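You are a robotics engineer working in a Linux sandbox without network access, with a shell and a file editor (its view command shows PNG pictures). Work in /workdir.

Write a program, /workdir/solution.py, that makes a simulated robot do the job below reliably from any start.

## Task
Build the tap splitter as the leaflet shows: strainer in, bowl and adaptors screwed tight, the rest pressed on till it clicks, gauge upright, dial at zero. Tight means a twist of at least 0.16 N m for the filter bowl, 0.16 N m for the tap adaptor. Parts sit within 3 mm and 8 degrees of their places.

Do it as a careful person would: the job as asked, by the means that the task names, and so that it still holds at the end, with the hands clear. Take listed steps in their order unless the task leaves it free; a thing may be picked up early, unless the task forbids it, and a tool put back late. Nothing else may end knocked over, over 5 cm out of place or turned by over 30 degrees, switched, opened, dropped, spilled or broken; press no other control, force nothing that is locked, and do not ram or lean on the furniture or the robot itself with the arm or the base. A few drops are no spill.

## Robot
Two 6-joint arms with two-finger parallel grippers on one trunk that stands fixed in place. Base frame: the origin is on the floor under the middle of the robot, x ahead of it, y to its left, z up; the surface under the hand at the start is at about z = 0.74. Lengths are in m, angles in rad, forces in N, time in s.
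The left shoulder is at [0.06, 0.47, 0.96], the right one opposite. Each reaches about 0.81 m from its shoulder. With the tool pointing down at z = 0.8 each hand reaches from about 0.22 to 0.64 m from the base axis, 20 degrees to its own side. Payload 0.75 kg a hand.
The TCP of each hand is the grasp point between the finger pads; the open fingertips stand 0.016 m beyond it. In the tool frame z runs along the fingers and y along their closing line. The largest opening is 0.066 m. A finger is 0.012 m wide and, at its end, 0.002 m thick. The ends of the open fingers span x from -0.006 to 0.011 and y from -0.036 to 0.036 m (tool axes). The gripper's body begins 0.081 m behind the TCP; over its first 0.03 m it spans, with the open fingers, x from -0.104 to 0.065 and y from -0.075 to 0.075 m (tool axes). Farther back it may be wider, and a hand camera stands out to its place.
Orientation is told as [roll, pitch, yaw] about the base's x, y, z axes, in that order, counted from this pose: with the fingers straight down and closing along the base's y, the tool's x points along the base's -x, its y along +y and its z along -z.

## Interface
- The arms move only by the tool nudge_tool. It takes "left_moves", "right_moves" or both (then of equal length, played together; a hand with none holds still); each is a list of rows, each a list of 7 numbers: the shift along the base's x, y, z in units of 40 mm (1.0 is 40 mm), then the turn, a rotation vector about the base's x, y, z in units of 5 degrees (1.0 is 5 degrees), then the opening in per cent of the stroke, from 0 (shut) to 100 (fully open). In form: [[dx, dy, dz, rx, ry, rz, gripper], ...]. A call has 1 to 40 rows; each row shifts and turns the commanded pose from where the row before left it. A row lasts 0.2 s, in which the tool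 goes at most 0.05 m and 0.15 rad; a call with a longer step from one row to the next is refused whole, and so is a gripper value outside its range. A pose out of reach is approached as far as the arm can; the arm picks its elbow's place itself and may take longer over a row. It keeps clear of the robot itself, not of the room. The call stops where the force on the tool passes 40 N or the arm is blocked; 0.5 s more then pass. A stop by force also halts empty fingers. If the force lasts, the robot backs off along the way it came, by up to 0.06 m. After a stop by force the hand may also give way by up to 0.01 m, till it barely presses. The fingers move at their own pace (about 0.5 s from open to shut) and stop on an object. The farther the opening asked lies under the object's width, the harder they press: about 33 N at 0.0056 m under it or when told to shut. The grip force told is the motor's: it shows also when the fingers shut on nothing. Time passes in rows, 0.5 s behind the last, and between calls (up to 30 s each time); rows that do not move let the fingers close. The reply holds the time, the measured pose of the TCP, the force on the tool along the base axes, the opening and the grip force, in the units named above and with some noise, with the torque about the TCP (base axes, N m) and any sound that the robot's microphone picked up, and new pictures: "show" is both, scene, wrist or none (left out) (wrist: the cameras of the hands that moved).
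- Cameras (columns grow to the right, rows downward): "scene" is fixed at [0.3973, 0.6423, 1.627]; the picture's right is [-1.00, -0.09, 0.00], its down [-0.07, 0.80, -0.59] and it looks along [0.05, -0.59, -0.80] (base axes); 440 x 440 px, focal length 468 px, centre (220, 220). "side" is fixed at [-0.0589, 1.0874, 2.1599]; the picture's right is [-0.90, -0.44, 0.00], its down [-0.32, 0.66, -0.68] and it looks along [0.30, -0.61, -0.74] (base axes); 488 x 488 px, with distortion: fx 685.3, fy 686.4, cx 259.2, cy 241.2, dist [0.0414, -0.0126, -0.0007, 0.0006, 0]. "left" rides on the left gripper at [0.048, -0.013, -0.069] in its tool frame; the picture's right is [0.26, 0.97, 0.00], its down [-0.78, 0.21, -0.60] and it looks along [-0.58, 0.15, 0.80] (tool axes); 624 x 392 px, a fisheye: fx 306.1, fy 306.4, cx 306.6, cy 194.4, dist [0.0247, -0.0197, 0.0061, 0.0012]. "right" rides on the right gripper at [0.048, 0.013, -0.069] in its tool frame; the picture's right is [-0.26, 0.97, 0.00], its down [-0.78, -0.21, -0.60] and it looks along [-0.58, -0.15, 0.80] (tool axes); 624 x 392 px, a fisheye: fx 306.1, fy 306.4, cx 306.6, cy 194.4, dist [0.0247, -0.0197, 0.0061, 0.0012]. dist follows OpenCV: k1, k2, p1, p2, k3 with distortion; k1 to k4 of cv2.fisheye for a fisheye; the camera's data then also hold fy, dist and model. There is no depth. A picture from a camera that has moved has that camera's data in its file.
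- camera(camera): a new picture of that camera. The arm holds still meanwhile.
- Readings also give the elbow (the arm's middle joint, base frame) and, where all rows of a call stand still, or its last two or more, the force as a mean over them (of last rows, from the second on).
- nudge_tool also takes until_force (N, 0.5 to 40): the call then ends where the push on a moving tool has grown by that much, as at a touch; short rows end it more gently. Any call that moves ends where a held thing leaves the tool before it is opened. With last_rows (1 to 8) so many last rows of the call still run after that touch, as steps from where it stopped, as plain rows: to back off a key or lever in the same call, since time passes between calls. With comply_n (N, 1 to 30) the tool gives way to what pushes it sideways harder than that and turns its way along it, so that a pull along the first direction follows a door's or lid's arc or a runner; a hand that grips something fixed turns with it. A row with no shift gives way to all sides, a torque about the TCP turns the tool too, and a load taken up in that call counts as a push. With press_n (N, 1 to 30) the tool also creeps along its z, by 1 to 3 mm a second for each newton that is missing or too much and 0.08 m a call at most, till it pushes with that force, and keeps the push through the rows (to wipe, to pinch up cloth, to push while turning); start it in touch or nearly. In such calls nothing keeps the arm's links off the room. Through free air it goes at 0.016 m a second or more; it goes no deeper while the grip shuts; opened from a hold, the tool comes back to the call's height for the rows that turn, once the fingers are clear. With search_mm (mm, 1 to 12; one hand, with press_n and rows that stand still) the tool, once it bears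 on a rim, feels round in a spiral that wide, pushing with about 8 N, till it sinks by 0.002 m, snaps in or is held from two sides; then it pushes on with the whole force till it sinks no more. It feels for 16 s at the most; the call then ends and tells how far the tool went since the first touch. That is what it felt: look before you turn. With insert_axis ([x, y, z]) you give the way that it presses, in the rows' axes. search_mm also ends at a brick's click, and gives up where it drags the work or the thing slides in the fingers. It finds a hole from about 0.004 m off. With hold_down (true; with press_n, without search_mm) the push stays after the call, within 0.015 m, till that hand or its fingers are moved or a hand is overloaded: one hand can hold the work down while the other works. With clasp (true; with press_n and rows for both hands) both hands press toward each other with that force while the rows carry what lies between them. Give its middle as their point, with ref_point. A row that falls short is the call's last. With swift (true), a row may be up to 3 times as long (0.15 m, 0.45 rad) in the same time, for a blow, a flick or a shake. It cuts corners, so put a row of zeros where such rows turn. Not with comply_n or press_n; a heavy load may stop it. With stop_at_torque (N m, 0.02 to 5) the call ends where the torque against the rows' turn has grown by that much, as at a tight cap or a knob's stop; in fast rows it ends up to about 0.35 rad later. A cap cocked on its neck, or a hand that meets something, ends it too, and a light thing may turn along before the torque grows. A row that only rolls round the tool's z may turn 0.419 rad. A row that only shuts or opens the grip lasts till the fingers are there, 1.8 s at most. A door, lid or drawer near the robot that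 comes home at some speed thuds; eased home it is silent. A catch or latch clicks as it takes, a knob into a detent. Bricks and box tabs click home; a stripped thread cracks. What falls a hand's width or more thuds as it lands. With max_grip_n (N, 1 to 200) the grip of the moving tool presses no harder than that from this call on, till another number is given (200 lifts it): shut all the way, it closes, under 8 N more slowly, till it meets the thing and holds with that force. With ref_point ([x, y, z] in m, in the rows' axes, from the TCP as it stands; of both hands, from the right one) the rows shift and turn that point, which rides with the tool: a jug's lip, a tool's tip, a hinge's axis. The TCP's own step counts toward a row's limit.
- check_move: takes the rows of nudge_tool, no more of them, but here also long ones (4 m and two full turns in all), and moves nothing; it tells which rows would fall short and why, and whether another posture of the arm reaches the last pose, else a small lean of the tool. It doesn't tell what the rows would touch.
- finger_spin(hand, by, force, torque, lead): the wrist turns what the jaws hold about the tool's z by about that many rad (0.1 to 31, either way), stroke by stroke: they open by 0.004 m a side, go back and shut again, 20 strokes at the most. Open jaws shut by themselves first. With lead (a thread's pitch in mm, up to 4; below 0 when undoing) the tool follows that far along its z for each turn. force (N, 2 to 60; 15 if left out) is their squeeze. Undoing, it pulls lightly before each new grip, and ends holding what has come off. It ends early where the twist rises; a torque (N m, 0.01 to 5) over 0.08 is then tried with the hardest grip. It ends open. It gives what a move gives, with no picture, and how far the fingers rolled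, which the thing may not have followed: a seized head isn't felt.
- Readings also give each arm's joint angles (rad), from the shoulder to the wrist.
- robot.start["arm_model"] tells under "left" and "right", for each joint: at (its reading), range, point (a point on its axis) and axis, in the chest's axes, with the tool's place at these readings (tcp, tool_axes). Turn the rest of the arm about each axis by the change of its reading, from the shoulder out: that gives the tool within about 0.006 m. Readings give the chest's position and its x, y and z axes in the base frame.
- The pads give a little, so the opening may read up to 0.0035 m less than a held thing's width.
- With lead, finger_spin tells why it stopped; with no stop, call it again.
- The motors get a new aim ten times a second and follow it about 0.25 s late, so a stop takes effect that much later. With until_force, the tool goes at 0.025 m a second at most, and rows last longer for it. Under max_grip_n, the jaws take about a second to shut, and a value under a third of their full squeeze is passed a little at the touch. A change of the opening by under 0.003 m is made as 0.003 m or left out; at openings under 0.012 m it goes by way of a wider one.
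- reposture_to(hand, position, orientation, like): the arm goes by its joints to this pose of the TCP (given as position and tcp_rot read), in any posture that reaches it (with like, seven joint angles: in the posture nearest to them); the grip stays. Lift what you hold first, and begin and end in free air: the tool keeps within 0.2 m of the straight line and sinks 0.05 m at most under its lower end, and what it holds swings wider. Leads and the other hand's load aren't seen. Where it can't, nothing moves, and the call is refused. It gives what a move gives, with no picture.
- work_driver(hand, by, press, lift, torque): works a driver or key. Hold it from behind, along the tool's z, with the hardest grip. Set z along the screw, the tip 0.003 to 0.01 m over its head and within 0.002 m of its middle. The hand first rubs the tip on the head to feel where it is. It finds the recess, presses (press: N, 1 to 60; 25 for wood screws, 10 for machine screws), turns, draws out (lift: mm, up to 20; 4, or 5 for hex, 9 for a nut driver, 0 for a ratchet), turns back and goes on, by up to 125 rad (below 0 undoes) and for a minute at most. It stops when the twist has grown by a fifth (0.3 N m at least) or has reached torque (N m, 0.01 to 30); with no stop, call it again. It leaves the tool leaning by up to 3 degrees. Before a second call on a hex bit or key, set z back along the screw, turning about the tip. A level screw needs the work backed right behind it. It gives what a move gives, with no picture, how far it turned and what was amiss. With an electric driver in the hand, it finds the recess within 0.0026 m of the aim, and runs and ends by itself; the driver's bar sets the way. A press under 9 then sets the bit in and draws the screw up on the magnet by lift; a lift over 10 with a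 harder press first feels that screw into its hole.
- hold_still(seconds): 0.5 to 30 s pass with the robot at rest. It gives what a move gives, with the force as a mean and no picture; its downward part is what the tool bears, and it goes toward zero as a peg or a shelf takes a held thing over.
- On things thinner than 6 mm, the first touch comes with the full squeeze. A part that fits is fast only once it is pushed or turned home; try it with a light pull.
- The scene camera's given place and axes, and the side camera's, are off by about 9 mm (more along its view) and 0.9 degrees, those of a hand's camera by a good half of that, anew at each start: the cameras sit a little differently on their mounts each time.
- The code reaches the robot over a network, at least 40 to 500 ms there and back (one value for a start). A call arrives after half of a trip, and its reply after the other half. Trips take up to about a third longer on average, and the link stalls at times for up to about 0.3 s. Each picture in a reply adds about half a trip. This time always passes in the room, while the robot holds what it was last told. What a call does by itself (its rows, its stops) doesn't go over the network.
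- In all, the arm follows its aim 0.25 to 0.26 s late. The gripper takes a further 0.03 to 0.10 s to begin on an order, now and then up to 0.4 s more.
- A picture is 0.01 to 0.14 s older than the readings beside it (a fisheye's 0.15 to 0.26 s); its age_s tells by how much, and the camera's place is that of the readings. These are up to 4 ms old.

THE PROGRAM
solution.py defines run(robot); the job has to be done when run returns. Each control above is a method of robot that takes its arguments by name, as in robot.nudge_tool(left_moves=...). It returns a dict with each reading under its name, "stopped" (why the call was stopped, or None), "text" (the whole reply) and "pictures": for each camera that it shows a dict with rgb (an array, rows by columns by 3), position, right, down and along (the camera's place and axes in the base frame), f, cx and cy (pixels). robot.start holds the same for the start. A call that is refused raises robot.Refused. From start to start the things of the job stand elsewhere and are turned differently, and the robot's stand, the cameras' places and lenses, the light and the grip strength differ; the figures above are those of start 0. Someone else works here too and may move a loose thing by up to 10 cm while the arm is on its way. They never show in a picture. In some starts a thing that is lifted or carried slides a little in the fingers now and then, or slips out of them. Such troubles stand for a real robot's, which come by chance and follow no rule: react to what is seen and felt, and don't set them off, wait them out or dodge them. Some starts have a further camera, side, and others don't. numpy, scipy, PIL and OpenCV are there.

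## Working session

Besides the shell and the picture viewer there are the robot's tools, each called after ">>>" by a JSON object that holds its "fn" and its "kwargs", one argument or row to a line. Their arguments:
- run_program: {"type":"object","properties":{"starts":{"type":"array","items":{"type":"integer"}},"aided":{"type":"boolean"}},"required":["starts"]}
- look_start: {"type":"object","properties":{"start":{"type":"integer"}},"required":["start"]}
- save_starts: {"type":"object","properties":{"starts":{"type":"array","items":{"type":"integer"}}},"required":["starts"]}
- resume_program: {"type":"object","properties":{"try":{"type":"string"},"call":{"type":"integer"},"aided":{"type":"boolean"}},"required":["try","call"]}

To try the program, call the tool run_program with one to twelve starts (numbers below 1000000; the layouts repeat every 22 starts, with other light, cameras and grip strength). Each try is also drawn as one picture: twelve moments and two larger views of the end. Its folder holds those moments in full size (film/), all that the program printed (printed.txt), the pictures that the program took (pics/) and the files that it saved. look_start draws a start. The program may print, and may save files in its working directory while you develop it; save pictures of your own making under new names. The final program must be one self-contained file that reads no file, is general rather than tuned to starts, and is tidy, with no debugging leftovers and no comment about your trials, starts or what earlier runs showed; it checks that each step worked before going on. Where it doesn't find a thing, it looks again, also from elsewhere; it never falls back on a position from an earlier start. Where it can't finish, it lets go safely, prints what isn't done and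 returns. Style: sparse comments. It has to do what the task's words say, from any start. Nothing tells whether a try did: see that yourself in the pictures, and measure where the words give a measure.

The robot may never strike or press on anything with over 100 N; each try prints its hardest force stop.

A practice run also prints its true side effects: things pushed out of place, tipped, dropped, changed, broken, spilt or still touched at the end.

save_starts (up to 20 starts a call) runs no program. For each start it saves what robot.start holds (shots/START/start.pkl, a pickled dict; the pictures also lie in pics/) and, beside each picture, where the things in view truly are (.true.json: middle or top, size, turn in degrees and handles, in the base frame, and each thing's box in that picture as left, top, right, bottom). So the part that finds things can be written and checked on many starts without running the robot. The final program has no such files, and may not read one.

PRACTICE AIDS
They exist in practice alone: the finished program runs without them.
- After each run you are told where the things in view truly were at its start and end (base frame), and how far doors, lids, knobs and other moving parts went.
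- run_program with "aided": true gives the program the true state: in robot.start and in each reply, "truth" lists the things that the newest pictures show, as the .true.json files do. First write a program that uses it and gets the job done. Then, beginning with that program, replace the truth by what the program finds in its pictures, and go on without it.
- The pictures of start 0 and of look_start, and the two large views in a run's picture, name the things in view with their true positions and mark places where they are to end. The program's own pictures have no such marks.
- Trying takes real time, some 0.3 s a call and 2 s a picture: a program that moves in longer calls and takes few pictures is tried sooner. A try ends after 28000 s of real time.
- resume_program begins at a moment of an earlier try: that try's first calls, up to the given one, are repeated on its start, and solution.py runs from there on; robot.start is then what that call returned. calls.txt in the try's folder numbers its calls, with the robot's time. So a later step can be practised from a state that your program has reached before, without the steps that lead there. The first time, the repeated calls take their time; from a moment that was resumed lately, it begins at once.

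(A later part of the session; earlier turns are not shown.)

```bash
cd /workdir && ls -la . src dev && wc -l src/*.py dev/*.py && cat src/a_head.py src/b_shape.py src/c_models.py
```

```text
.:
total 104
drwxr-xr-x 10 agent agent  4096 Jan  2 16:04 .
drwxr-xr-x 22 root  root   4096 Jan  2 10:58 ..
drwxr-xr-x  2 agent agent  4096 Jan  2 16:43 __pycache__
drwxr-xr-x  2 agent agent  4096 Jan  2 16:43 dev
drwxr-xr-x  2 agent agent  4096 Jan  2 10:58 pics
drwxr-xr-x 21 agent agent  4096 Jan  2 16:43 runs
drwxr-xr-x 42 agent agent  4096 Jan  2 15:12 shots
-rw-r--r--  1 agent agent 62662 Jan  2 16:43 solution.py
drwxr-xr-x  2 agent agent  4096 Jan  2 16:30 src
drwxr-xr-x  3 agent agent  4096 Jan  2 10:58 start0
drwxr-xr-x  2 agent agent  4096 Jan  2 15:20 view

dev:
total 89596
drwxr-xr-x  2 agent agent     4096 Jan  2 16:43 .
drwxr-xr-x 10 agent agent     4096 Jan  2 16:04 ..
-rw-r--r--  1 agent agent      974 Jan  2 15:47 an5.py
-rw-r--r--  1 agent agent      548 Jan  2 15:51 an6.py
-rw-r--r--  1 agent agent     6217 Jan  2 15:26 base.py
-rw-r--r--  1 agent agent     9829 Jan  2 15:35 board.pkl
-rw-r--r--  1 agent agent      687 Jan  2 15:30 cal0.pkl
-rw-r--r--  1 agent agent      396 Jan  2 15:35 cal1.pkl
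-rw-r--r--  1 agent agent     1732 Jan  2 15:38 cal2.pkl
-rw-r--r--  1 agent agent     1952 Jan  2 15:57 col0.py
-rw-r--r--  1 agent agent      269 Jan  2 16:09 core.py
-rw-r--r--  1 agent agent     1947 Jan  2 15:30 d7.py
-rw-r--r--  1 agent agent      924 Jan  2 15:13 e1.py
-rw-r--r--  1 agent agent     1349 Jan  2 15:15 e2.py
-rw-r--r--  1 agent agent     1784 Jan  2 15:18 e3.py
-rw-r--r--  1 agent agent     1996 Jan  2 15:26 e4.py
-rw-r--r--  1 agent agent     1111 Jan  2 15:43 e5.py
-rw-r--r--  1 agent agent     1976 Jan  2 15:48 e6.py
-rw-r--r--  1 agent agent      465 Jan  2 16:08 err0.pkl
-rw-r--r--  1 agent agent      465 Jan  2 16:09 err13.pkl
-rw-r--r--  1 agent agent      465 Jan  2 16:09 err15.pkl
-rw-r--r--  1 agent agent      465 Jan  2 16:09 err17.pkl
-rw-r--r--  1 agent agent      465 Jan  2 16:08 err2.pkl
-rw-r--r--  1 agent agent      465 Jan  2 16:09 err9.pkl
-rw-r--r--  1 agent agent      526 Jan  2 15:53 fing.pkl
-rw-r--r--  1 agent agent     3151 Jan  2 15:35 fitboard.py
-rw-r--r--  1 agent agent     2795 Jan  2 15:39 fitfing.py
-rw-r--r--  1 agent agent     2424 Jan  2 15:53 fitfing2.py
-rw-r--r--  1 agent agent     3961 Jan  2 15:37 fitparts.py
-rw-r--r--  1 agent agent     2597 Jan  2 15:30 kin1.py
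-rw-r--r--  1 agent agent     1413 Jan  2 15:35 kin2.py
-rw-r--r--  1 agent agent     2483 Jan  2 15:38 kin3.py
-rw-r--r--  1 agent agent     1993 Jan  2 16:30 logged.py
-rw-r--r--  1 agent agent     6632 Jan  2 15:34 mfit.py
-rwxr-xr-x  1 agent agent      106 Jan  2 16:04 mk.sh
-rw-r--r--  1 agent agent      644 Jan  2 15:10 mont.py
-rw-r--r--  1 agent agent    12483 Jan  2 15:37 parts.pkl
-rw-r--r--  1 agent agent     1777 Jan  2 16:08 replay.py
-rw-r--r--  1 agent agent 45704545 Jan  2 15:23 sfm.pkl
-rw-r--r--  1 agent agent     4762 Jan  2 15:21 sfm.py
-rw-r--r--  1 agent agent 45740102 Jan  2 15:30 sfm2.pkl
-rw-r--r--  1 agent agent     1385 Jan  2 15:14 show.py
-rw-r--r--  1 agent agent     2546 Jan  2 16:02 survey.py
-rw-r--r--  1 agent agent      876 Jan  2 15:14 t1.py
-rw-r--r--  1 agent agent      808 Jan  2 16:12 t10.py
-rw-r--r--  1 agent agent      843 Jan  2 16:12 t11.py
-rw-r--r--  1 agent agent     1897 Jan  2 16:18 t12.py
-rw-r--r--  1 agent agent     1598 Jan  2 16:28 t13.py
-rw-r--r--  1 agent agent      537 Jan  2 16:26 t14.py
-rw-r--r--  1 agent agent     1470 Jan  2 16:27 t15.py
-rw-r--r--  1 agent agent     1084 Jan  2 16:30 t16.py
-rw-r--r--  1 agent agent     1846 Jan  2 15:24 t2.py
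-rw-r--r--  1 agent agent      898 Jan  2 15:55 t3.py
-rw-r--r--  1 agent agent     1676 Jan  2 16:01 t4.py
-rw-r--r--  1 agent agent      492 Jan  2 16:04 t5.py
-rw-r--r--  1 agent agent      668 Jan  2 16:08 t6.py
-rw-r--r--  1 agent agent      334 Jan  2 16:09 t7.py
-rw-r--r--  1 agent agent      676 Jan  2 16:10 t8.py
-rw-r--r--  1 agent agent      657 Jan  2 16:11 t9.py
-rw-r--r--  1 agent agent      837 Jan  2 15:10 tr.py
-rw-r--r--  1 agent agent      375 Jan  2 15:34 vb.py
-rw-r--r--  1 agent agent      690 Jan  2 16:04 x1.py
-rw-r--r--  1 agent agent      696 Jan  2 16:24 x2.py
-rw-r--r--  1 agent agent     2116 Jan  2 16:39 x3.py
-rw-r--r--  1 agent agent     1061 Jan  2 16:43 x4.py
-rw-r--r--  1 agent agent      949 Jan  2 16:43 xlib.py

src:
total 84
drwxr-xr-x  2 agent agent  4096 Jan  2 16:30 .
drwxr-xr-x 10 agent agent  4096 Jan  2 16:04 ..
-rw-r--r--  1 agent agent  2191 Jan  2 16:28 a_head.py
-rw-r--r--  1 agent agent  9119 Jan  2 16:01 b_shape.py
-rw-r--r--  1 agent agent  6618 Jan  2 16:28 c_models.py
-rw-r--r--  1 agent agent  6483 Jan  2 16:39 d_arm.py
-rw-r--r--  1 agent agent  9503 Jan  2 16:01 e_vision.py
-rw-r--r--  1 agent agent  5316 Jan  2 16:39 f_bench.py
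-rw-r--r--  1 agent agent  3989 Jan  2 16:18 g_parts.py
-rw-r--r--  1 agent agent 10405 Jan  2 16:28 h_plan.py
-rw-r--r--  1 agent agent  5035 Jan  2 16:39 i_work.py
    84 src/a_head.py
   154 src/b_shape.py
   117 src/c_models.py
   132 src/d_arm.py
   156 src/e_vision.py
   105 src/f_bench.py
    76 src/g_parts.py
   185 src/h_plan.py
    95 src/i_work.py
    21 dev/an5.py
     7 dev/an6.py
   123 dev/base.py
    24 dev/col0.py
     6 dev/core.py
    36 dev/d7.py
    17 dev/e1.py
    27 dev/e2.py
    31 dev/e3.py
    31 dev/e4.py
    21 dev/e5.py
    34 dev/e6.py
    35 dev/fitboard.py
    44 dev/fitfing.py
    38 dev/fitfing2.py
    65 dev/fitparts.py
    49 dev/kin1.py
    21 dev/kin2.py
    40 dev/kin3.py
    47 dev/logged.py
    95 dev/mfit.py
    11 dev/mont.py
    39 dev/replay.py
    80 dev/sfm.py
    21 dev/show.py
    34 dev/survey.py
    16 dev/t1.py
    12 dev/t10.py
    14 dev/t11.py
    24 dev/t12.py
    22 dev/t13.py
    15 dev/t14.py
    26 dev/t15.py
    23 dev/t16.py
    24 dev/t2.py
    18 dev/t3.py
    26 dev/t4.py
     6 dev/t5.py
    10 dev/t6.py
    10 dev/t7.py
    14 dev/t8.py
    12 dev/t9.py
    16 dev/tr.py
     7 dev/vb.py
    14 dev/x1.py
    21 dev/x2.py
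    45 dev/x3.py
    22 dev/x4.py
    19 dev/xlib.py
  2517 total
"""Builds the tap splitter: models of its parts are fitted to the hand cameras' pictures."""
import collections
import functools
import itertools

import cv2
import numpy as np
from scipy import ndimage
from scipy.optimize import least_squares
from scipy.spatial.transform import Rotation

MM, DEG = 0.001, np.pi / 180
TABLE = 0.74
X, Y, Z = np.eye(3)
norm, inv = np.linalg.norm, np.linalg.inv


# ---------------------------------------------------------------- poses

def unit(v):
    return v / np.maximum(norm(v, axis=-1, keepdims=True), 1e-12)


def wrap(a, period=2 * np.pi):
    return (a + period / 2) % period - period / 2


def rot(v):
    angle = np.sqrt(v[0] ** 2 + v[1] ** 2 + v[2] ** 2) + 1e-30
    k = np.array([[0, -v[2], v[1]], [v[2], 0, -v[0]], [-v[1], v[0], 0]]) / angle
    return np.eye(3) + np.sin(angle) * k + (1 - np.cos(angle)) * k @ k


def rotvec(r):
    return Rotation.from_matrix(r).as_rotvec()


def swing(a, b):
    """The shortest rotation vector that turns direction a into b."""
    axis = np.cross(a, b)
    return unit(axis) * np.arctan2(norm(axis), np.dot(a, b))


def angle(a, b):
    return np.arctan2(norm(np.cross(a, b)), np.dot(a, b))


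def heading(v):
    return np.arctan2(v[1], v[0])


def level(a):
    return np.array([np.cos(a), np.sin(a), 0.0])


def pose(p=(0, 0, 0), r=np.eye(3)):
    t = np.eye(4)
    t[:3, :3], t[:3, 3] = r, p
    return t


def spin(axis, angles):
    """Poses turned by these angles about axis 0, 1 or 2."""
    t, i, j = np.tile(np.eye(4), np.shape(angles) + (1, 1)), (axis + 1) % 3, (axis + 2) % 3
    t[..., i, i], t[..., j, j], t[..., j, i], t[..., i, j] = np.cos(angles), np.cos(angles), np.sin(angles), -np.sin(angles)
    return t


def apply(t, points):
    return np.asarray(points) @ t[:3, :3].T + t[:3, 3]


def moved(t, step):
    """Pose t shifted by step[:3] and turned about its own origin by step[3:], in the outer axes."""
    return pose(t[:3, 3] + step[:3], rot(step[3:]) @ t[:3, :3])


def shifted(t, shift):
    return pose(t[:3, 3] + shift, t[:3, :3])


def between(a, b):
    return np.concatenate([b[..., :3, 3] - a[..., :3, 3], rotvec(b[..., :3, :3] @ a[..., :3, :3].swapaxes(-1, -2))], -1)


# ---------------------------------------------------------------- solid models (mm in, m out)

(NOTHING, TOP, GREEN, BRASS, BLACK, SLATE, GREY, WHITE, RED, ORANGE, BLUE, LIME, YELLOW, GLASS, MESH, FINGER, PAPER,
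 PRINT) = range(18)


class Shape:
    """A union of cone frusta and convex prisms, with the lines on it that can show as edges."""

    def __init__(self, spacing=1.5):
        self.spacing = spacing
        self.cones, self.prisms, self.lines = [], [], []

    def count(self, length):
        return int(length / self.spacing + 0.37) + 1

    def line(self, a, b):
        a, b = np.array(a, float), np.array(b, float)
        n = self.count(norm(b - a))
        self.lines.append(np.c_[(a + np.outer((np.arange(n) + 0.5) / n, b - a)) * MM, np.tile(unit(b - a), (n, 1))])

    def lathe(self, profile, at=(0, 0, 0), axis=Z, edges=True):
        """Rows of (height, radius[, colour from here on])."""
        at, frame = np.array(at, float), rot(swing(Z, axis)) if axis[2] > -0.99 else np.diag([1.0, -1, -1])
        colour, slope = None, None
        for a, b in zip(profile, list(profile[1:]) + [None]):
            before, colour = (colour, slope), a[2] if len(a) > 2 else colour
            slope = np.arctan2(b[1] - a[1], b[0] - a[0]) if b else None
            if b and b[0] - a[0] > 0.01:
                self.cones.append([*(at + a[0] * axis) * MM, *axis, (b[0] - a[0]) * MM, a[1] * MM, b[1] * MM, colour, edges])
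            if edges and (slope is None or before[0] != colour or abs(slope - before[1]) > 25 * DEG):
                turn = np.linspace(0, 2 * np.pi, max(8, self.count(2 * np.pi * a[1])), endpoint=False)
                ring = np.c_[np.cos(turn), np.sin(turn), 0 * turn] @ frame.T
                self.lines.append(np.c_[(at + a[0] * axis + a[1] * ring) * MM, np.cross(axis, ring)])
        return self

    def disc(self, radius, colour, at, axis=Z):
        return self.lathe([(0, radius, colour), (0.05, radius)], at, axis)

    def prism(self, foot, head, colour, edges=True):
        foot, head = np.array(foot, float), np.array(head, float)
        middle, planes = np.r_[foot, head].mean(0), []
        sides = np.stack([foot, np.roll(foot, -1, 0), np.roll(head, -1, 0), head], 1)
        for face in [foot, head, *sides]:
            centre = face.mean(0)
            normal = unit(np.cross(face - centre, np.roll(face, -1, 0) - centre).sum(0))
            normal *= np.sign(normal @ (centre - middle))
            planes.append([*normal, normal @ centre * MM])
        self.prisms.append((planes + planes[:1] * (10 - len(planes)), np.r_[foot, head] * MM, colour))
        for a, b, c, d in sides if edges else []:
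            self.line(d, c)
            if norm(d - a) > 1:
                self.line(a, b)
                self.line(a, d)
        return self

    def slab(self, outline, low, high, colour):
        return self.prism([(x, y, low) for x, y in outline], [(x, y, high) for x, y in outline], colour)

    def box(self, x, y, half_x, half_y, low, high, colour, corner=0):
        quarter = [(half_x, half_y - corner), (half_x - corner, half_y)] if corner else [(half_x, half_y)]
        half = quarter + [(-a, b) for a, b in quarter[::-1]]
        return self.slab([(x + s * a, y + s * b) for s in (1, -1) for a, b in half], low, high, colour)

    def done(self):
        cones = self.cones = np.array(self.cones).reshape(-1, 11)
        self.lines = np.concatenate(self.lines) if self.lines else np.zeros((0, 6))
        self.planes = np.array([p[0] for p in self.prisms]).reshape(-1, 10, 4)
        self.colours = np.array(list(cones[:, 9]) + [p[2] for p in self.prisms], int)
        self.centres = np.array(list(cones[:, :3] + cones[:, 3:6] * cones[:, 6:7] / 2)
                                + [p[1].mean(0) for p in self.prisms])
        self.radii = np.r_[np.hypot(cones[:, 6] / 2, cones[:, 7:9].max(1)),
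                           [norm(p[1] - p[1].mean(0), axis=1).max() for p in self.prisms]]
        turn = np.linspace(0, 2 * np.pi, 24, endpoint=False)
        rings = [c[:3] + c[3:6] * h + r * np.c_[np.cos(turn), np.sin(turn), 0 * turn] @ rot(swing(Z, c[3:6])).T
                 for c in cones for h, r in ((0, c[7]), (c[6], c[8]))]
        self.corners = np.concatenate(rings + [p[1] for p in self.prisms])
        self.middle = (self.corners.min(0) + self.corners.max(0)) / 2
        self.radius = norm(self.corners - self.middle, axis=1).max()
        counts = [self.count(h / MM) if h > 0.9 * MM else 0 for h in cones[:, 6] * cones[:, 10]]
        self.limbs = np.array([(i, (k + 0.5) / n, side) for i, n in enumerate(counts)
                               for k in range(n) for side in (-1, 1)]).reshape(-1, 3)
        return self

    def outline(self, eye):
        """Points and tangents of the fixed lines and of the cones' limbs as seen from eye."""
        c = self.cones[self.limbs[:, 0].astype(int)]
        axis, slope, along = c[:, 3:6], (c[:, 8] - c[:, 7]) / c[:, 6], self.limbs[:, 1] * c[:, 6]
        height = ((eye - c[:, :3]) * axis).sum(1)
        out = eye - c[:, :3] - height[:, None] * axis
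        cos = np.clip((c[:, 7] + slope * height) / (norm(out, axis=1) + 1e-9), -1, 1)
        radial = cos[:, None] * unit(out) + (self.limbs[:, 2] * np.sqrt(1 - cos ** 2))[:, None] * np.cross(axis, unit(out))
        points = c[:, :3] + along[:, None] * axis + (c[:, 7] + slope * along)[:, None] * radial
        points[abs(cos) == 1] = eye
        return np.r_[self.lines[:, :3], points], np.r_[self.lines[:, 3:], unit(axis + slope[:, None] * radial)]

    def cast(self, eye, rays):
        """Distance and colour of the first hit of each ray."""
        near = np.flatnonzero(((self.middle - eye) ** 2).sum() - (rays @ (self.middle - eye)) ** 2 < self.radius ** 2)
        offset = self.centres - eye
        ray, solid = np.nonzero((offset ** 2).sum(1) - (rays[near] @ offset.T) ** 2 < self.radii ** 2)
        ray = near[ray]
        hits, round_ = np.full(len(ray), np.inf), solid < len(self.cones)
        with np.errstate(divide='ignore', invalid='ignore'):
            c, d = self.cones[solid[round_]], rays[ray[round_]]
            e, slope = eye - c[:, :3], (c[:, 8] - c[:, 7]) / c[:, 6]
            ez, dz = (e * c[:, 3:6]).sum(1), (d * c[:, 3:6]).sum(1) + 1e-12
            near, far = np.sort([-ez / dz, (c[:, 6] - ez) / dz], 0)
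            r = c[:, 7] + slope * ez
            qa, qb = 1 - dz ** 2 * (1 + slope ** 2), (e * d).sum(1) - ez * dz - r * slope * dz
            qc = (e * e).sum(1) - ez ** 2 - r ** 2
            wall = (-qb - np.sqrt(qb ** 2 - qa * qc)) / qa
            hits[round_] = np.where((qa * near + 2 * qb) * near + qc <= 0, near,
                                    np.where((wall >= near) & (wall <= far), wall, np.inf))
            planes = self.planes[solid[~round_] - len(self.cones)]
            facing = np.einsum('nfk,nk->nf', planes[..., :3], rays[ray[~round_]]) + 1e-12
            t = (planes[..., 3] - planes[..., :3] @ eye) / facing
            near, far = np.where(facing < 0, t, -np.inf).max(1), np.where(facing > 0, t, np.inf).min(1)
            hits[~round_] = np.where(near <= far, near, np.inf)
        order = np.flatnonzero((hits > 0) & (hits < np.inf))
        order = order[np.argsort(-hits[order])]
        depth, colour = np.full(len(rays), np.inf), np.zeros(len(rays), int)
        depth[ray[order]], colour[ray[order]] = hits[order], self.colours[solid[order]]
        return depth, colour

    def distance(self, points, within):
        """Distance of each point from the surface (below 0 inside), but no more than within."""
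        near = np.flatnonzero(norm(points - self.middle, axis=1) < self.radius + within)
        offset = (points[near] ** 2).sum(1)[:, None] - 2 * points[near] @ self.centres.T + (self.centres ** 2).sum(1)
        point, solid = np.nonzero(offset < (self.radii + within) ** 2)
        point, round_, gaps = near[point], solid < len(self.cones), np.zeros(len(point))
        c = self.cones[solid[round_]]
        e = points[point[round_]] - c[:, :3]
        along = (e * c[:, 3:6]).sum(1)
        out = norm(e - along[:, None] * c[:, 3:6], axis=1) - c[:, 7] - (c[:, 8] - c[:, 7]) * np.clip(along / c[:, 6], 0, 1)
        along = abs(along - c[:, 6] / 2) - c[:, 6] / 2
        gaps[round_] = np.where((out > 0) & (along > 0), np.hypot(out, along), np.maximum(out, along))
        planes = self.planes[solid[~round_] - len(self.cones)]
        gaps[~round_] = (np.einsum('nfk,nk->nf', planes[..., :3], points[point[~round_]]) - planes[..., 3]).max(1)
        result = np.full(len(points), float(within))
        np.minimum.at(result, point, gaps)
        return result


def cast(scene, eye, rays):
    """Distance, colour and index of what each ray meets in a list of (shape, pose)."""
    depth, colour, index = np.full(len(rays), np.inf), np.zeros(len(rays), int), np.full(len(rays), -1)
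    for i, (shape, at) in enumerate(scene):
        d, c = shape.cast(apply(inv(at), eye), rays @ at[:3, :3])
        nearer = d < depth
        depth[nearer], colour[nearer], index[nearer] = d[nearer], c[nearer], i
    return depth, colour, index



def board_shape():
    s = Shape(2.5).box(0, 0, 199.5, 89.4, 0, 13.8, GREEN)
    for x, y in itertools.product((-190, 190), (-80, 80)):
        s.lathe([(13.8, 3.7, GREY), (15.9, 3.7)], (x, y, 0))
    s.lathe([(-179.2, 12, BRASS), (165.9, 12)], (0, 45.5, 32), X)
    nut = [(45.5 + 17 * np.cos(k * np.pi / 3), 32 + 17 * np.sin(k * np.pi / 3)) for k in range(6)]
    for a, b in ((-197.3, -179.2), (165.9, 183.9)):
        s.prism([(a, y, z) for y, z in nut], [(b, y, z) for y, z in nut], BRASS)
    s.lathe([(13.8, 21.9, BLACK), (50.8, 21.9), (50.8, 18), (60.9, 16.7)], (*FILTER, 0)).disc(10.2, BLACK, (*FILTER, 60.9))
    s.box(*TIMER, 35.6, 35.5, 13.8, 52.2, SLATE, 2).box(*TIMER, 4.37, 2.18, 52.2, 63.7, WHITE)
    for valve, outlet in zip(VALVES, OUTLETS):
        s.lathe([(outlet[1], 9.3, BRASS), (45.5, 9.3)], (valve[0], 0, 32.1), Y)
        s.lathe([(13.8, 12.7, BRASS), (40.8, 13.1), (47.3, 10.1)], (*valve, 0)).box(*valve, 4.26, 2.36, 47.3, 56.8, BRASS)
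        s.lathe([(13.8, 14.85, BRASS), (49.4, 14.85), (49.4, 13), (61.2, 12.1)], (*outlet, 0))
        s.disc(8.8, BRASS, (*outlet, 61.2))
    return s.lathe([(32, 9.9, BRASS), (55, 9.9), (55, 5.65), (66.3, 5.65)], (*POST, 0)).done()


def leaflet_shape():
    def face(u, v, proud=0.0):
        return u, v * 0.485 - 0.875 * proud, v * 0.875 + 0.485 * proud

    side = [(0, 0), face(0, 297)[1:], (150, 260), (190, 0)]
    s = Shape(6).prism([(-210, y, z) for y, z in side], [(210, y, z) for y, z in side], PAPER)
    sketch = np.array([(-58, 37), (-40, 64), (58, 44), (42, 14)])
    for outline, colour in ([([(73, 19), (195, 19), (195, 74), (73, 74)], GREEN), (sketch, GREEN), (sketch + (-131, 181), GREEN)]
                            + [(sketch * 0.9 + (134 * i, 3 + 84 * j), PRINT) for i, j in ((-1, 0), (-1, 1), (0, 1), (1, 1))]):
        s.prism([face(u, v) for u, v in outline], [face(u, v, 0.3) for u, v in outline], colour)
    return s.done()


def handle_shape():
    s = Shape(1).lathe([(0, 8.8, RED), (14.4, 8.8), (17, 7.4)])
    wing = [(6, 5), (21.8, 5.5), (21.8, 18), (20, 20), (14, 19.3), (6, 14.5)]
    for k in (-1, 1):
        s.prism([(k * x, -2.9, z) for x, z in wing], [(k * x, 2.9, z) for x, z in wing], RED)
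    return s.done()


def gauge_shape():
    s = Shape(1).lathe([(0, 11, BRASS), (15, 11), (15, 22.26, BLACK), (30, 22.26)]).disc(20.2, WHITE, (0, 0, 30))
    for k in range(11):
        out, side = level((225 - 27 * k) * DEG)[:2], level((135 - 27 * k) * DEG)[:2]
        s.slab([out * r + side * w for r, w in ((14.5, -0.5), (18.5, -0.5), (18.5, 0.5), (14.5, 0.5))], 30, 30.1, MESH)
    out, side = level(225 * DEG)[:2], level(135 * DEG)[:2]
    return s.slab([out + side * 1.3, out * 15.6, out - side * 1.3], 30, 30.2, RED).disc(1.8, BLACK, (0, 0, 30.2)).done()


def socket(profile, mouth):
    return Shape(1).lathe(profile).disc(mouth, BLACK, (0, 0, 0), -Z).done()


def finger_sections(opening, side):
    """Cross-sections of one finger: at its tip, where its straight edges end, and at its root."""
    return [[(x, side * (opening / 2 / MM + y), z) for x, y in ((near, inner), (far, inner), (far, outer), (near, outer))]
            for z, near, far, inner, outer in ((15, 8.62, -1.51, 0, 1.23), (-30, 18.22, -17.5, 4.45, 19.75),
                                               (-75, 26, -33, 8, 30))]


def finger_shape(opening):
    s = Shape(1.5)
    for side in (-1, 1):
        tip, waist, root = finger_sections(opening, side)
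        s.prism(tip, waist, FINGER, False).prism(waist, root, FINGER, False)
        s.lathe([(5, 12, FINGER), (28, 12)], (17, side * opening / 2 / MM, -51), side * Y, False)
        for k in range(4):
            s.line(tip[k], waist[k])
            s.line(tip[k], tip[k - 1])
    return s.done()


FILTER, TIMER, POST = (-148.2, 45.5), (-68.1, 40.5), (115, 49.3)
VALVES, OUTLETS = [(x, -4.7) for x in (9.9, 79.9, 149.9)], [(x, -59.7) for x in (9.9, 79.9, 149.9)]
BOARD, LEAFLET = board_shape(), leaflet_shape()
TABLETOP = Shape().prism([(x, y, -30) for x, y in ((-2e3, -2e3), (2e3, -2e3), (2e3, 2e3), (-2e3, 2e3))],
                         [(x, y, 0) for x, y in ((-2e3, -2e3), (2e3, -2e3), (2e3, 2e3), (-2e3, 2e3))], TOP, False).done()
SHAPES = {
    'strainer': Shape(1).lathe([(0, 9.8, RED), (6, 9.8), (6, 9.5, MESH), (44.2, 9.5), (44.2, 9.8, RED), (50, 9.8)])
    .disc(6.85, BLACK, (0, 0, 50)).disc(6.85, BLACK, (0, 0, 0), -Z).done(),
    'bowl': socket([(0, 21.2, BLACK), (13.8, 21.2), (13.8, 19.7, GLASS), (55.5, 19.7)], 17.9),
    'adaptor': socket([(0, 16.45, GREY), (16.3, 16.45), (16.3, 7.9), (22.2, 7.9), (27.3, 6.4), (30.1, 7.75),
                       (33.3, 7.75, BLACK), (36.1, 7.75, GREY), (40.2, 6.6)], 13),
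    'handle': handle_shape(),
    'dial': Shape(1).lathe([(0, 20.5, ORANGE), (17.7, 20.5)])
    .slab([(-6.35, -8.6), (6.35, -8.6), (0, 18.6)], 17.7, 17.8, WHITE).done(),
    'gauge': gauge_shape(),
    'connector': socket([(0, 14.6, LIME), (24.2, 14.6), (24.2, 11, BLACK), (29.5, 11), (29.5, 13.65), (43.3, 13.65),
                         (47, 9.75), (47, 8.3, YELLOW), (71.5, 8.3)], 7.6),
    'sprinkler': socket([(0, 13.3, BLUE), (8, 14.8), (21.8, 15), (26, 12.3), (34, 12.3), (42.9, 23.1), (49, 23.1)], 7.7),
    'nozzle': socket([(0, 14.3, ORANGE), (22.4, 14.8), (24.9, 11, BLACK), (31.7, 11), (31.7, 12.8, ORANGE), (47.5, 12.5),
                      (73.9, 5.9)], 7.8),
}


def box_points(low, high, spacing=13):
    axes = [np.linspace(a, b, int((b - a) / spacing) + 2) for a, b in zip(low, high)]
    points = np.array(list(itertools.product(*axes)))
    return points[((points == low) | (points == high)).any(1)] * MM


# The right gripper's rail, its plate, the camera, the housing opposite and the wrist; the left one mirrors it.
BODY = np.concatenate([box_points((-23, -76, -98), (23, 76, -70), 16), box_points((-37, -40, -98), (32, 40, -85), 24),
                       box_points((40, -1, -90), (63, 27, -69)), box_points((-105, -23, -135), (-82, 23, -96)),
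                       box_points((-70, -23, -135), (-35, 23, -108), 18), box_points((-38, -38, -240), (38, 38, -150), 39)])


def finger_points(opening):
    points = []
    for side in (-1, 1):
        tip, waist, root = (np.r_[s, (s + np.roll(s, 1, 0)) / 2] for s in np.array(finger_sections(opening, side)))
        points += [tip + k * (waist - tip) for k in (0, 0.1, 0.22, 0.36, 0.5, 0.66, 0.82)]
        points += [waist + k * (root - waist) for k in (0, 0.2, 0.45)]
        points += [[(x, side * (opening / 2 / MM + y), z) for x, z in ((25, -42), (29, -51), (20, -62), (-20, -62))
                    for y in (7, 17, 29)]]
    return np.concatenate(points) * MM
```

```bash
cd /workdir && cat src/d_arm.py src/e_vision.py
```

```text
# ---------------------------------------------------------------- arms

DOWN = np.diag([-1.0, 1.0, -1.0])
UPPER, BEND = np.hypot(0.06, 0.3), np.arctan2(0.06, 0.3)
LOWEST, HIGHEST = np.array([-2.0, -1.5, 0.6, -2.8, 0.3, -2.85]), np.array([2.0, 1.18, 2.9, 2.8, 2.1, 2.85])
STROKE = 0.066
STIFFNESS = np.array([200, 210, 280, 150, 150, 100])


def forward(q):
    """Tool pose from the shoulder for rows of six joint angles."""
    a, b, c, d, e, f = np.moveaxis(q, -1, 0)
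    return (spin(2, a) @ spin(1, b) @ pose((0.06, 0, 0.3)) @ spin(1, c) @ pose((0, 0, 0.3))
            @ spin(2, d) @ spin(1, e) @ spin(2, f) @ pose((0, 0, 0.2)))


def backward(t):
    """Joint angles for tool poses from the shoulder; beyond reach the elbow is straight."""
    wrist = t[..., :3, 3] - 0.2 * t[..., :3, 2]
    elbow = np.arccos(np.clip(((wrist ** 2).sum(-1) - UPPER ** 2 - 0.09) / (0.6 * UPPER), -1, 1))
    turn = np.arctan2(wrist[..., 1], wrist[..., 0])
    lift = (np.arctan2(norm(wrist[..., :2], axis=-1), wrist[..., 2])
            - np.arctan2(0.3 * np.sin(elbow), UPPER + 0.3 * np.cos(elbow)))
    m = spin(1, -lift - elbow) @ spin(2, -turn) @ t
    return np.stack([turn, lift - BEND, elbow + BEND, np.arctan2(m[..., 1, 2], m[..., 0, 2]),
                     np.arccos(np.clip(m[..., 2, 2], -1, 1)), np.arctan2(m[..., 2, 1], -m[..., 2, 0])], -1)


def jacobian(q):
    return between(forward(q), forward(q + 1e-6 * np.eye(6))).T / 1e-6


def leeway(q):
    return np.minimum(q - LOWEST, HIGHEST - q).min(-1)


def play(q):
    """How far the command has to lead each joint on its way back and on its way forth, for friction and weight."""
    reach = norm(forward(q)[:2, 3])
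    return -np.array([3, 88 * reach, 14, 3.5, 3.5, 4]) * 1e-3, np.array([3, 0, 2, 3.5, 3.5, 4]) * 1e-3


class Arm:
    """One arm. Joint angles are as read; poses are true ones, by way of the calibrated errors."""

    def __init__(self, robot, hand):
        self.robot, self.hand, self.side = robot, hand, 1 if hand == 'left' else -1
        self.shoulder = pose(np.add(robot.start['chest position'], robot.start['arm_model'][hand]['point'][1]))
        self.take(robot.start)
        shot = robot.start['pictures'][hand]
        axes = Rotation.from_matrix(np.array([shot['right'], shot['down'], shot['along']]).T).as_matrix()
        self.stated_mount = pose((0.048, -0.013 * self.side, -0.0697), self.read[:3, :3].T @ axes)
        self.correct(np.zeros(18))
        self.resync()
        self.grip, self.table_colour = 100, None

    def correct(self, errors):
        self.base, self.offsets, self.mount = moved(self.shoulder, errors[:6]), errors[6:12], moved(self.stated_mount, errors[12:])

    def tool(self, q=None):
        return self.base @ forward((self.joints if q is None else q) + self.offsets)

    def solve(self, tool):
        return backward(inv(self.base) @ tool) - self.offsets

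    def take(self, reply):
        self.reply, self.opening = reply, reply[self.hand + '_opening']
        turn = Rotation.from_euler('xyz', reply[self.hand + '_tcp_rot']).as_matrix()
        self.read = pose(reply[self.hand + '_position'], turn @ DOWN)
        self.joints = backward(inv(self.shoulder) @ self.read)

    def resync(self):
        self.aim, self.planned, self.lead, self.trim = self.read, self.joints, np.zeros(6), np.zeros(6)

    def begin(self, q):
        """Goes to these joint angles by an absolute command, so that the commanded pose is known from here on."""
        aim = self.shoulder @ forward(q)
        self.take(self.robot.reposture_to(hand=self.hand, position=list(aim[:3, 3]),
                                          orientation=list(Rotation.from_matrix(aim[:3, :3] @ DOWN).as_euler('xyz'))))
        self.aim, self.planned = aim, q

    def send(self, aims, **options):
        """Commands a list of joint angles, one row or more for each. Tells whether all rows ran."""
        rows = []
        for aim in self.shoulder @ forward(np.array(aims)):
            step = between(self.aim, aim)
            count = int(max(norm(step[:3]) / 0.045, norm(step[3:]) / 0.14)) + 1
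            rows += [[*step[:3] / count / 0.04, *step[3:] / count / (5 * DEG), self.grip]] * count
            self.aim = aim
        for first in range(0, len(rows), 40):
            self.take(self.robot.nudge_tool(**{self.hand + '_moves': rows[first:first + 40]}, **options))
            if self.reply['stopped'] or 'out of reach' in self.reply['text']:
                self.resync()
                return False
        return True

    def follow(self, route, pace=1.0, **options):
        """Goes through these joint angles; each joint is led by the play that its friction gives it."""
        aims = []
        for goal in route:
            poses = forward(np.linspace(self.planned, goal, 9))
            steps = between(poses[:-1], poses[1:])
            count = int(8 * max(norm(steps[:, :3], axis=1).max() / 0.04, norm(steps[:, 3:], axis=1).max() / 0.13) / pace) + 1
            for q in np.linspace(self.planned, goal, count + 1)[1:]:
                self.lead = np.clip(self.lead + 4 * (q - self.planned), *play(q))
                self.planned = q
                aims.append(q + self.lead + self.trim)
        return self.send(aims, **options)

    def settle(self, goal, way=-Z, tolerance=1.0 * MM, route=(), tries=4):
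        """Comes to the goal with every joint moving as it will go on along way, till the lag is learnt."""
        q = self.solve(goal)
        signs = np.where(self.solve(shifted(goal, 0.01 * way)) - q > -1e-3, 1, -1)
        signs[1] = 1
        back = signs * np.array([8, 16, 12, 14, 12, 14]) * 1e-3
        for attempt in range(tries):
            if not self.follow([*route, q - back, q - back, q - back / 2, q]):
                return False
            route, miss = (), between(goal, self.tool())
            self.trim = self.trim + (q - self.joints) * (0.4 if norm(miss[:3]) < 3 * MM else 0.7)
            along = miss[:3] @ way
            print('   settle', (miss * [1e3, 1e3, 1e3, 57, 57, 57]).round(1))
            if norm(miss[:3] - along * way) < tolerance and abs(along) < 3 * tolerance and norm(miss[3:]) < tolerance / 0.06:
                break
        return True

    def push(self, force, rows=3, **options):
        """Stays where it is planned to be, pushing with this force."""
        twist = jacobian(self.planned)[:3].T @ force / STIFFNESS
        return self.send([self.planned + self.lead + self.trim + twist] * rows, **options)


# ---------------------------------------------------------------- pictures

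# Per colour: mean and spread of red-green, green-blue and log brightness, in hundredths, relative to the table top.
TINTS = np.array([
    (0, 0, 0, 1e-3, 1e-3, 1e-3), (0, 0, -8, 1.3, 1.5, 28), (-16, 6, -75, 4, 3, 35), (5, 17, -75, 6, 3.5, 45),
    (-2, -4, -125, 2.5, 2.5, 32), (-3, -6, -72, 2, 2, 32), (-2, -5, -65, 1.6, 1.8, 26), (-2, -4, 13, 1.6, 1.8, 20),
    (27, -1, -70, 6, 3, 25), (20, 12, -48, 3.5, 3.5, 25), (-9, -23, -60, 3, 4, 28), (-23, 12, -68, 4.5, 3, 24),
    (2, 24, -40, 2.5, 3.5, 24), (-5, -7, -25, 1.8, 2, 20), (-1, -2, -50, 1.8, 2, 25), (-1, -3, -135, 3, 3, 32),
    (-2, -4, -5, 1.6, 1.8, 22), (-10, 2, -50, 6, 4, 30)], np.float32) / 100
STRAY = 0.04


def tint(rgb):
    total = rgb.sum(-1) + 0.15
    return np.stack([(rgb[..., 0] - rgb[..., 1]) / total, (rgb[..., 1] - rgb[..., 2]) / total,
                     np.log(np.maximum(total, 0.1) / 3.15)], -1)


def likeness(tints, colours):
    model = TINTS[colours]
    return np.exp(-0.5 * (((tints - model[..., :3]) / model[..., 3:]) ** 2).sum(-1))


class Picture:
    """What a hand's fisheye camera saw, with colours relative to the table top's."""

    def __init__(self, shot, arm):
        self.arm, self.joints, self.fingers = arm, arm.joints, finger_shape(arm.opening)
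        self.focal, self.centre = np.array([shot['f'], shot['fy']]), np.array([shot['cx'], shot['cy']])
        self.angles = np.linspace(0, 1.3, 400)
        self.radii = self.angles * np.polyval([*shot['dist'][::-1], 1], self.angles ** 2)
        rgb = cv2.GaussianBlur(shot['rgb'].astype(np.float32), (0, 0), 0.6)
        self.size, some = np.array(rgb.shape[1::-1]), rgb[::3, ::3].reshape(-1, 3)
        if arm.table_colour is None:
            arm.table_colour = np.median(some[some.sum(1) > np.percentile(some.sum(1), 65)], 0)
        for _ in range(3):
            plain = likeness(tint(some / arm.table_colour), TOP) > 0.4
            if plain.mean() > 0.1:
                arm.table_colour = np.median(some[plain], 0)
        self.rgb = rgb / arm.table_colour
        self.tints = tint(self.rgb)
        self.refresh()

    def refresh(self):
        self.tool = self.arm.tool(self.joints)
        self.pose = self.tool @ self.arm.mount
        self.eye = self.pose[:3, 3]

    def project(self, points):
        """Pixels of points, and which of them lie in the picture."""
        p = (points - self.eye) @ self.pose[:3, :3]
        out = np.hypot(p[..., 0], p[..., 1]) + 1e-12
        off = np.arctan2(out, p[..., 2])
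        pixels = p[..., :2] * (np.interp(off, self.angles, self.radii) / out)[..., None] * self.focal + self.centre
        return pixels, (off < 1.07) & ((pixels > 3) & (pixels < self.size - 4)).all(-1)

    def rays(self, pixels):
        p = (pixels - self.centre) / self.focal
        off = np.interp(norm(p, axis=-1), self.radii, self.angles)
        return np.concatenate([unit(p) * np.sin(off)[..., None], np.cos(off)[..., None]], -1) @ self.pose[:3, :3].T

    def edges(self, shape, at, scene, reach):
        """For each visible edge point of the shape: how it moves with the pose, and where edges lie across it."""
        points, tangents = shape.outline(apply(inv(at), self.eye))
        points, tangents = apply(at, points), tangents @ at[:3, :3].T
        pixels, inside = self.project(points)
        distance = norm(points - self.eye, axis=1)
        inside &= (distance > 0.02) & (norm(np.cross(tangents, points - self.eye), axis=1) > 0.25 * distance)
        scene = [(shape, at), *scene] + ([] if shape is self.fingers else [(self.fingers, self.tool)])
        inside[inside] = cast(scene, self.eye, unit(points[inside] - self.eye))[0] > distance[inside] - 0.6 * MM
        points, pixels = points[inside], pixels[inside]
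        along = unit(self.project(points + 1e-4 * tangents[inside])[0] - pixels)
        across = along[:, ::-1] * [1, -1]
        depth, colours, owners = cast(scene, self.eye, self.rays(np.r_[pixels - 1.5 * across, pixels + 1.5 * across]))
        hidden = (owners > 0) & (depth < np.tile(distance[inside], 2) - 3 * MM)
        keep = ~hidden.reshape(2, -1).any(0) & (owners == 0).reshape(2, -1).any(0)
        if not keep.any():
            return np.zeros((0, 6)), *np.zeros((2, 0, 4 * reach + 1)), np.zeros(0, bool)
        points, pixels, along, across = points[keep], pixels[keep], along[keep], across[keep]
        first, second = colours.reshape(2, -1)[:, keep, None]
        offsets = np.arange(-reach - 2, reach + 2.1, 0.5)
        line = pixels[:, None] + offsets[:, None] * across[:, None]
        profile = sum(cv2.remap(self.rgb, (line + k * along[:, None]).astype(np.float32), None, cv2.INTER_CUBIC,
                                borderMode=cv2.BORDER_REPLICATE) for k in (-1, 0, 1)) / 3
        slope = norm(profile[:, 4:-2] - profile[:, 2:-4], axis=2)
        before, here, after = slope[:, :-2], slope[:, 1:-1], slope[:, 2:]
        peak = (here > before) & (here >= after)
        places = offsets[4:-4] + np.where(peak, (before - after) / np.minimum(before - 2 * here + after, -1e-6) / 4, 0)
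        a, b = likeness(tint(profile), first) + STRAY, likeness(tint(profile), second) + STRAY
        strong = (first != second)[:, 0]
        sides = np.where(strong[:, None], (a / (a + b))[:, :-8] * (b / (a + b))[:, 8:], 0.4 * (a[:, :-8] * a[:, 8:]) ** 0.25)
        weights = peak * here ** 3 / (here ** 2 + 0.07 ** 2) * sides
        weights *= (weights / (weights.max(1, keepdims=True) + 1e-9)) ** 0.5 / (here + 1e-9)
        gain = np.stack([((self.project(points + 1e-5 * e)[0] - pixels) * across).sum(1) / 1e-5 for e in np.eye(3)], 1)
        return np.c_[gain, np.cross(points - at[:3, 3], gain)], places, weights, strong

    def backdrop(self, scene):
        """For every second pixel: how far the known scene is, and how well it explains the colour."""
        pixels = np.stack(np.meshgrid(*[np.arange(0, n, 2) for n in self.size]), -1)
        depth, colours, _ = cast([(self.fingers, self.tool), *scene], self.eye, self.rays(pixels).reshape(-1, 3))
        colours = colours.reshape(pixels.shape[:2])
        explained = np.maximum.reduce([likeness(self.tints[::2, ::2], np.roll(colours, k, (0, 1)))
                                       for k in ((0, 0), (0, 1), (0, -1), (1, 0), (-1, 0))])
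        return ndimage.minimum_filter(depth.reshape(colours.shape), 3), explained

    def votes(self, points, colours, backdrop, slack=0.006):
        """How much the pixel of each point speaks for its colour (0 to 1), and whether it can be seen."""
        pixels, seen = self.project(points)
        u, v = np.moveaxis(np.where(seen[..., None], pixels + 0.5, 0).astype(int), -1, 0)
        like = likeness(self.tints[v, u], colours)
        seen &= norm(points - self.eye, axis=-1) < backdrop[0][v // 2, u // 2] + slack
        return like / (like + backdrop[1][v // 2, u // 2] + STRAY) * seen, seen

    def evidence(self, shape, at, backdrop, shifts=np.zeros((1, 3)), grid=36):
        """For each shift of the shape: the area that speaks for it and the area in sight, in square metres."""
        middle = apply(at, shape.middle)
        side = unit(np.cross(middle - self.eye, [0.3, 0.9, 0.1]))
        steps = np.linspace(-1, 1, grid) * shape.radius
        rays = unit(middle - self.eye + steps[:, None, None] * side + steps[:, None] * np.cross(unit(middle - self.eye), side))
        depth, colours, _ = cast([(shape, at)], self.eye, rays.reshape(-1, 3))
        hit = depth < np.inf
        points = self.eye + rays.reshape(-1, 3)[hit] * depth[hit, None]
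        votes, seen = self.votes(points + shifts[:, None], colours[hit], backdrop)
        return np.array([votes.sum(1), seen.sum(1)]) * (steps[1] - steps[0]) ** 2


def fit(shape, at, pictures, scene, spread, reaches=(8, 4, 2, 2), axes=np.eye(3), prior=None):
    """Moves a shape onto the pictures' edges. Gives its pose, the information on it and the share of edges met."""
    prior, frame = at if prior is None else prior, np.kron(np.eye(2), axes)
    stiffness = frame @ np.diag(1 / np.square(spread)) @ frame.T
    for reach in reaches:
        gain, places, weights, strong = map(np.concatenate, zip(*[p.edges(shape, at, scene, reach) for p in pictures]))
        step, pull = np.zeros(6), stiffness @ between(at, prior)
        for sigma in np.geomspace(reach / 2, max(0.5, reach / 5), 6):
            near = weights * np.exp(-0.5 * ((places - (gain @ step)[:, None]) / sigma) ** 2)
            total = near.sum(1)
            met = total / (total + 0.06)
            weighted = gain.T * met * np.where(strong, 1, 0.4) / (4 * sigma ** 2)
            information = weighted @ gain
            step = np.linalg.solve(information + stiffness, pull + weighted @ ((near * places).sum(1) / (total + 1e-9)))
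        at = moved(at, step)
    return at, information, met[strong].sum() / (strong.sum() + 10)


def scan(shape, poses, pictures, backdrops, span, count, grid=18):
    """The given poses, each shifted over the table to where the colours fit it best; the best first."""
    steps = np.linspace(-span, span, count)
    shifts = np.array([(x, y, 0) for x in steps for y in steps])
    found = []
    for at in poses:
        support, area = sum(p.evidence(shape, at, b, shifts, grid) for p, b in zip(pictures, backdrops))
        score = support - 0.4 * area
        found.append((score.max(), shifted(at, shifts[score.argmax()])))
    return [at for _, at in sorted(found, key=lambda f: -f[0])]
```

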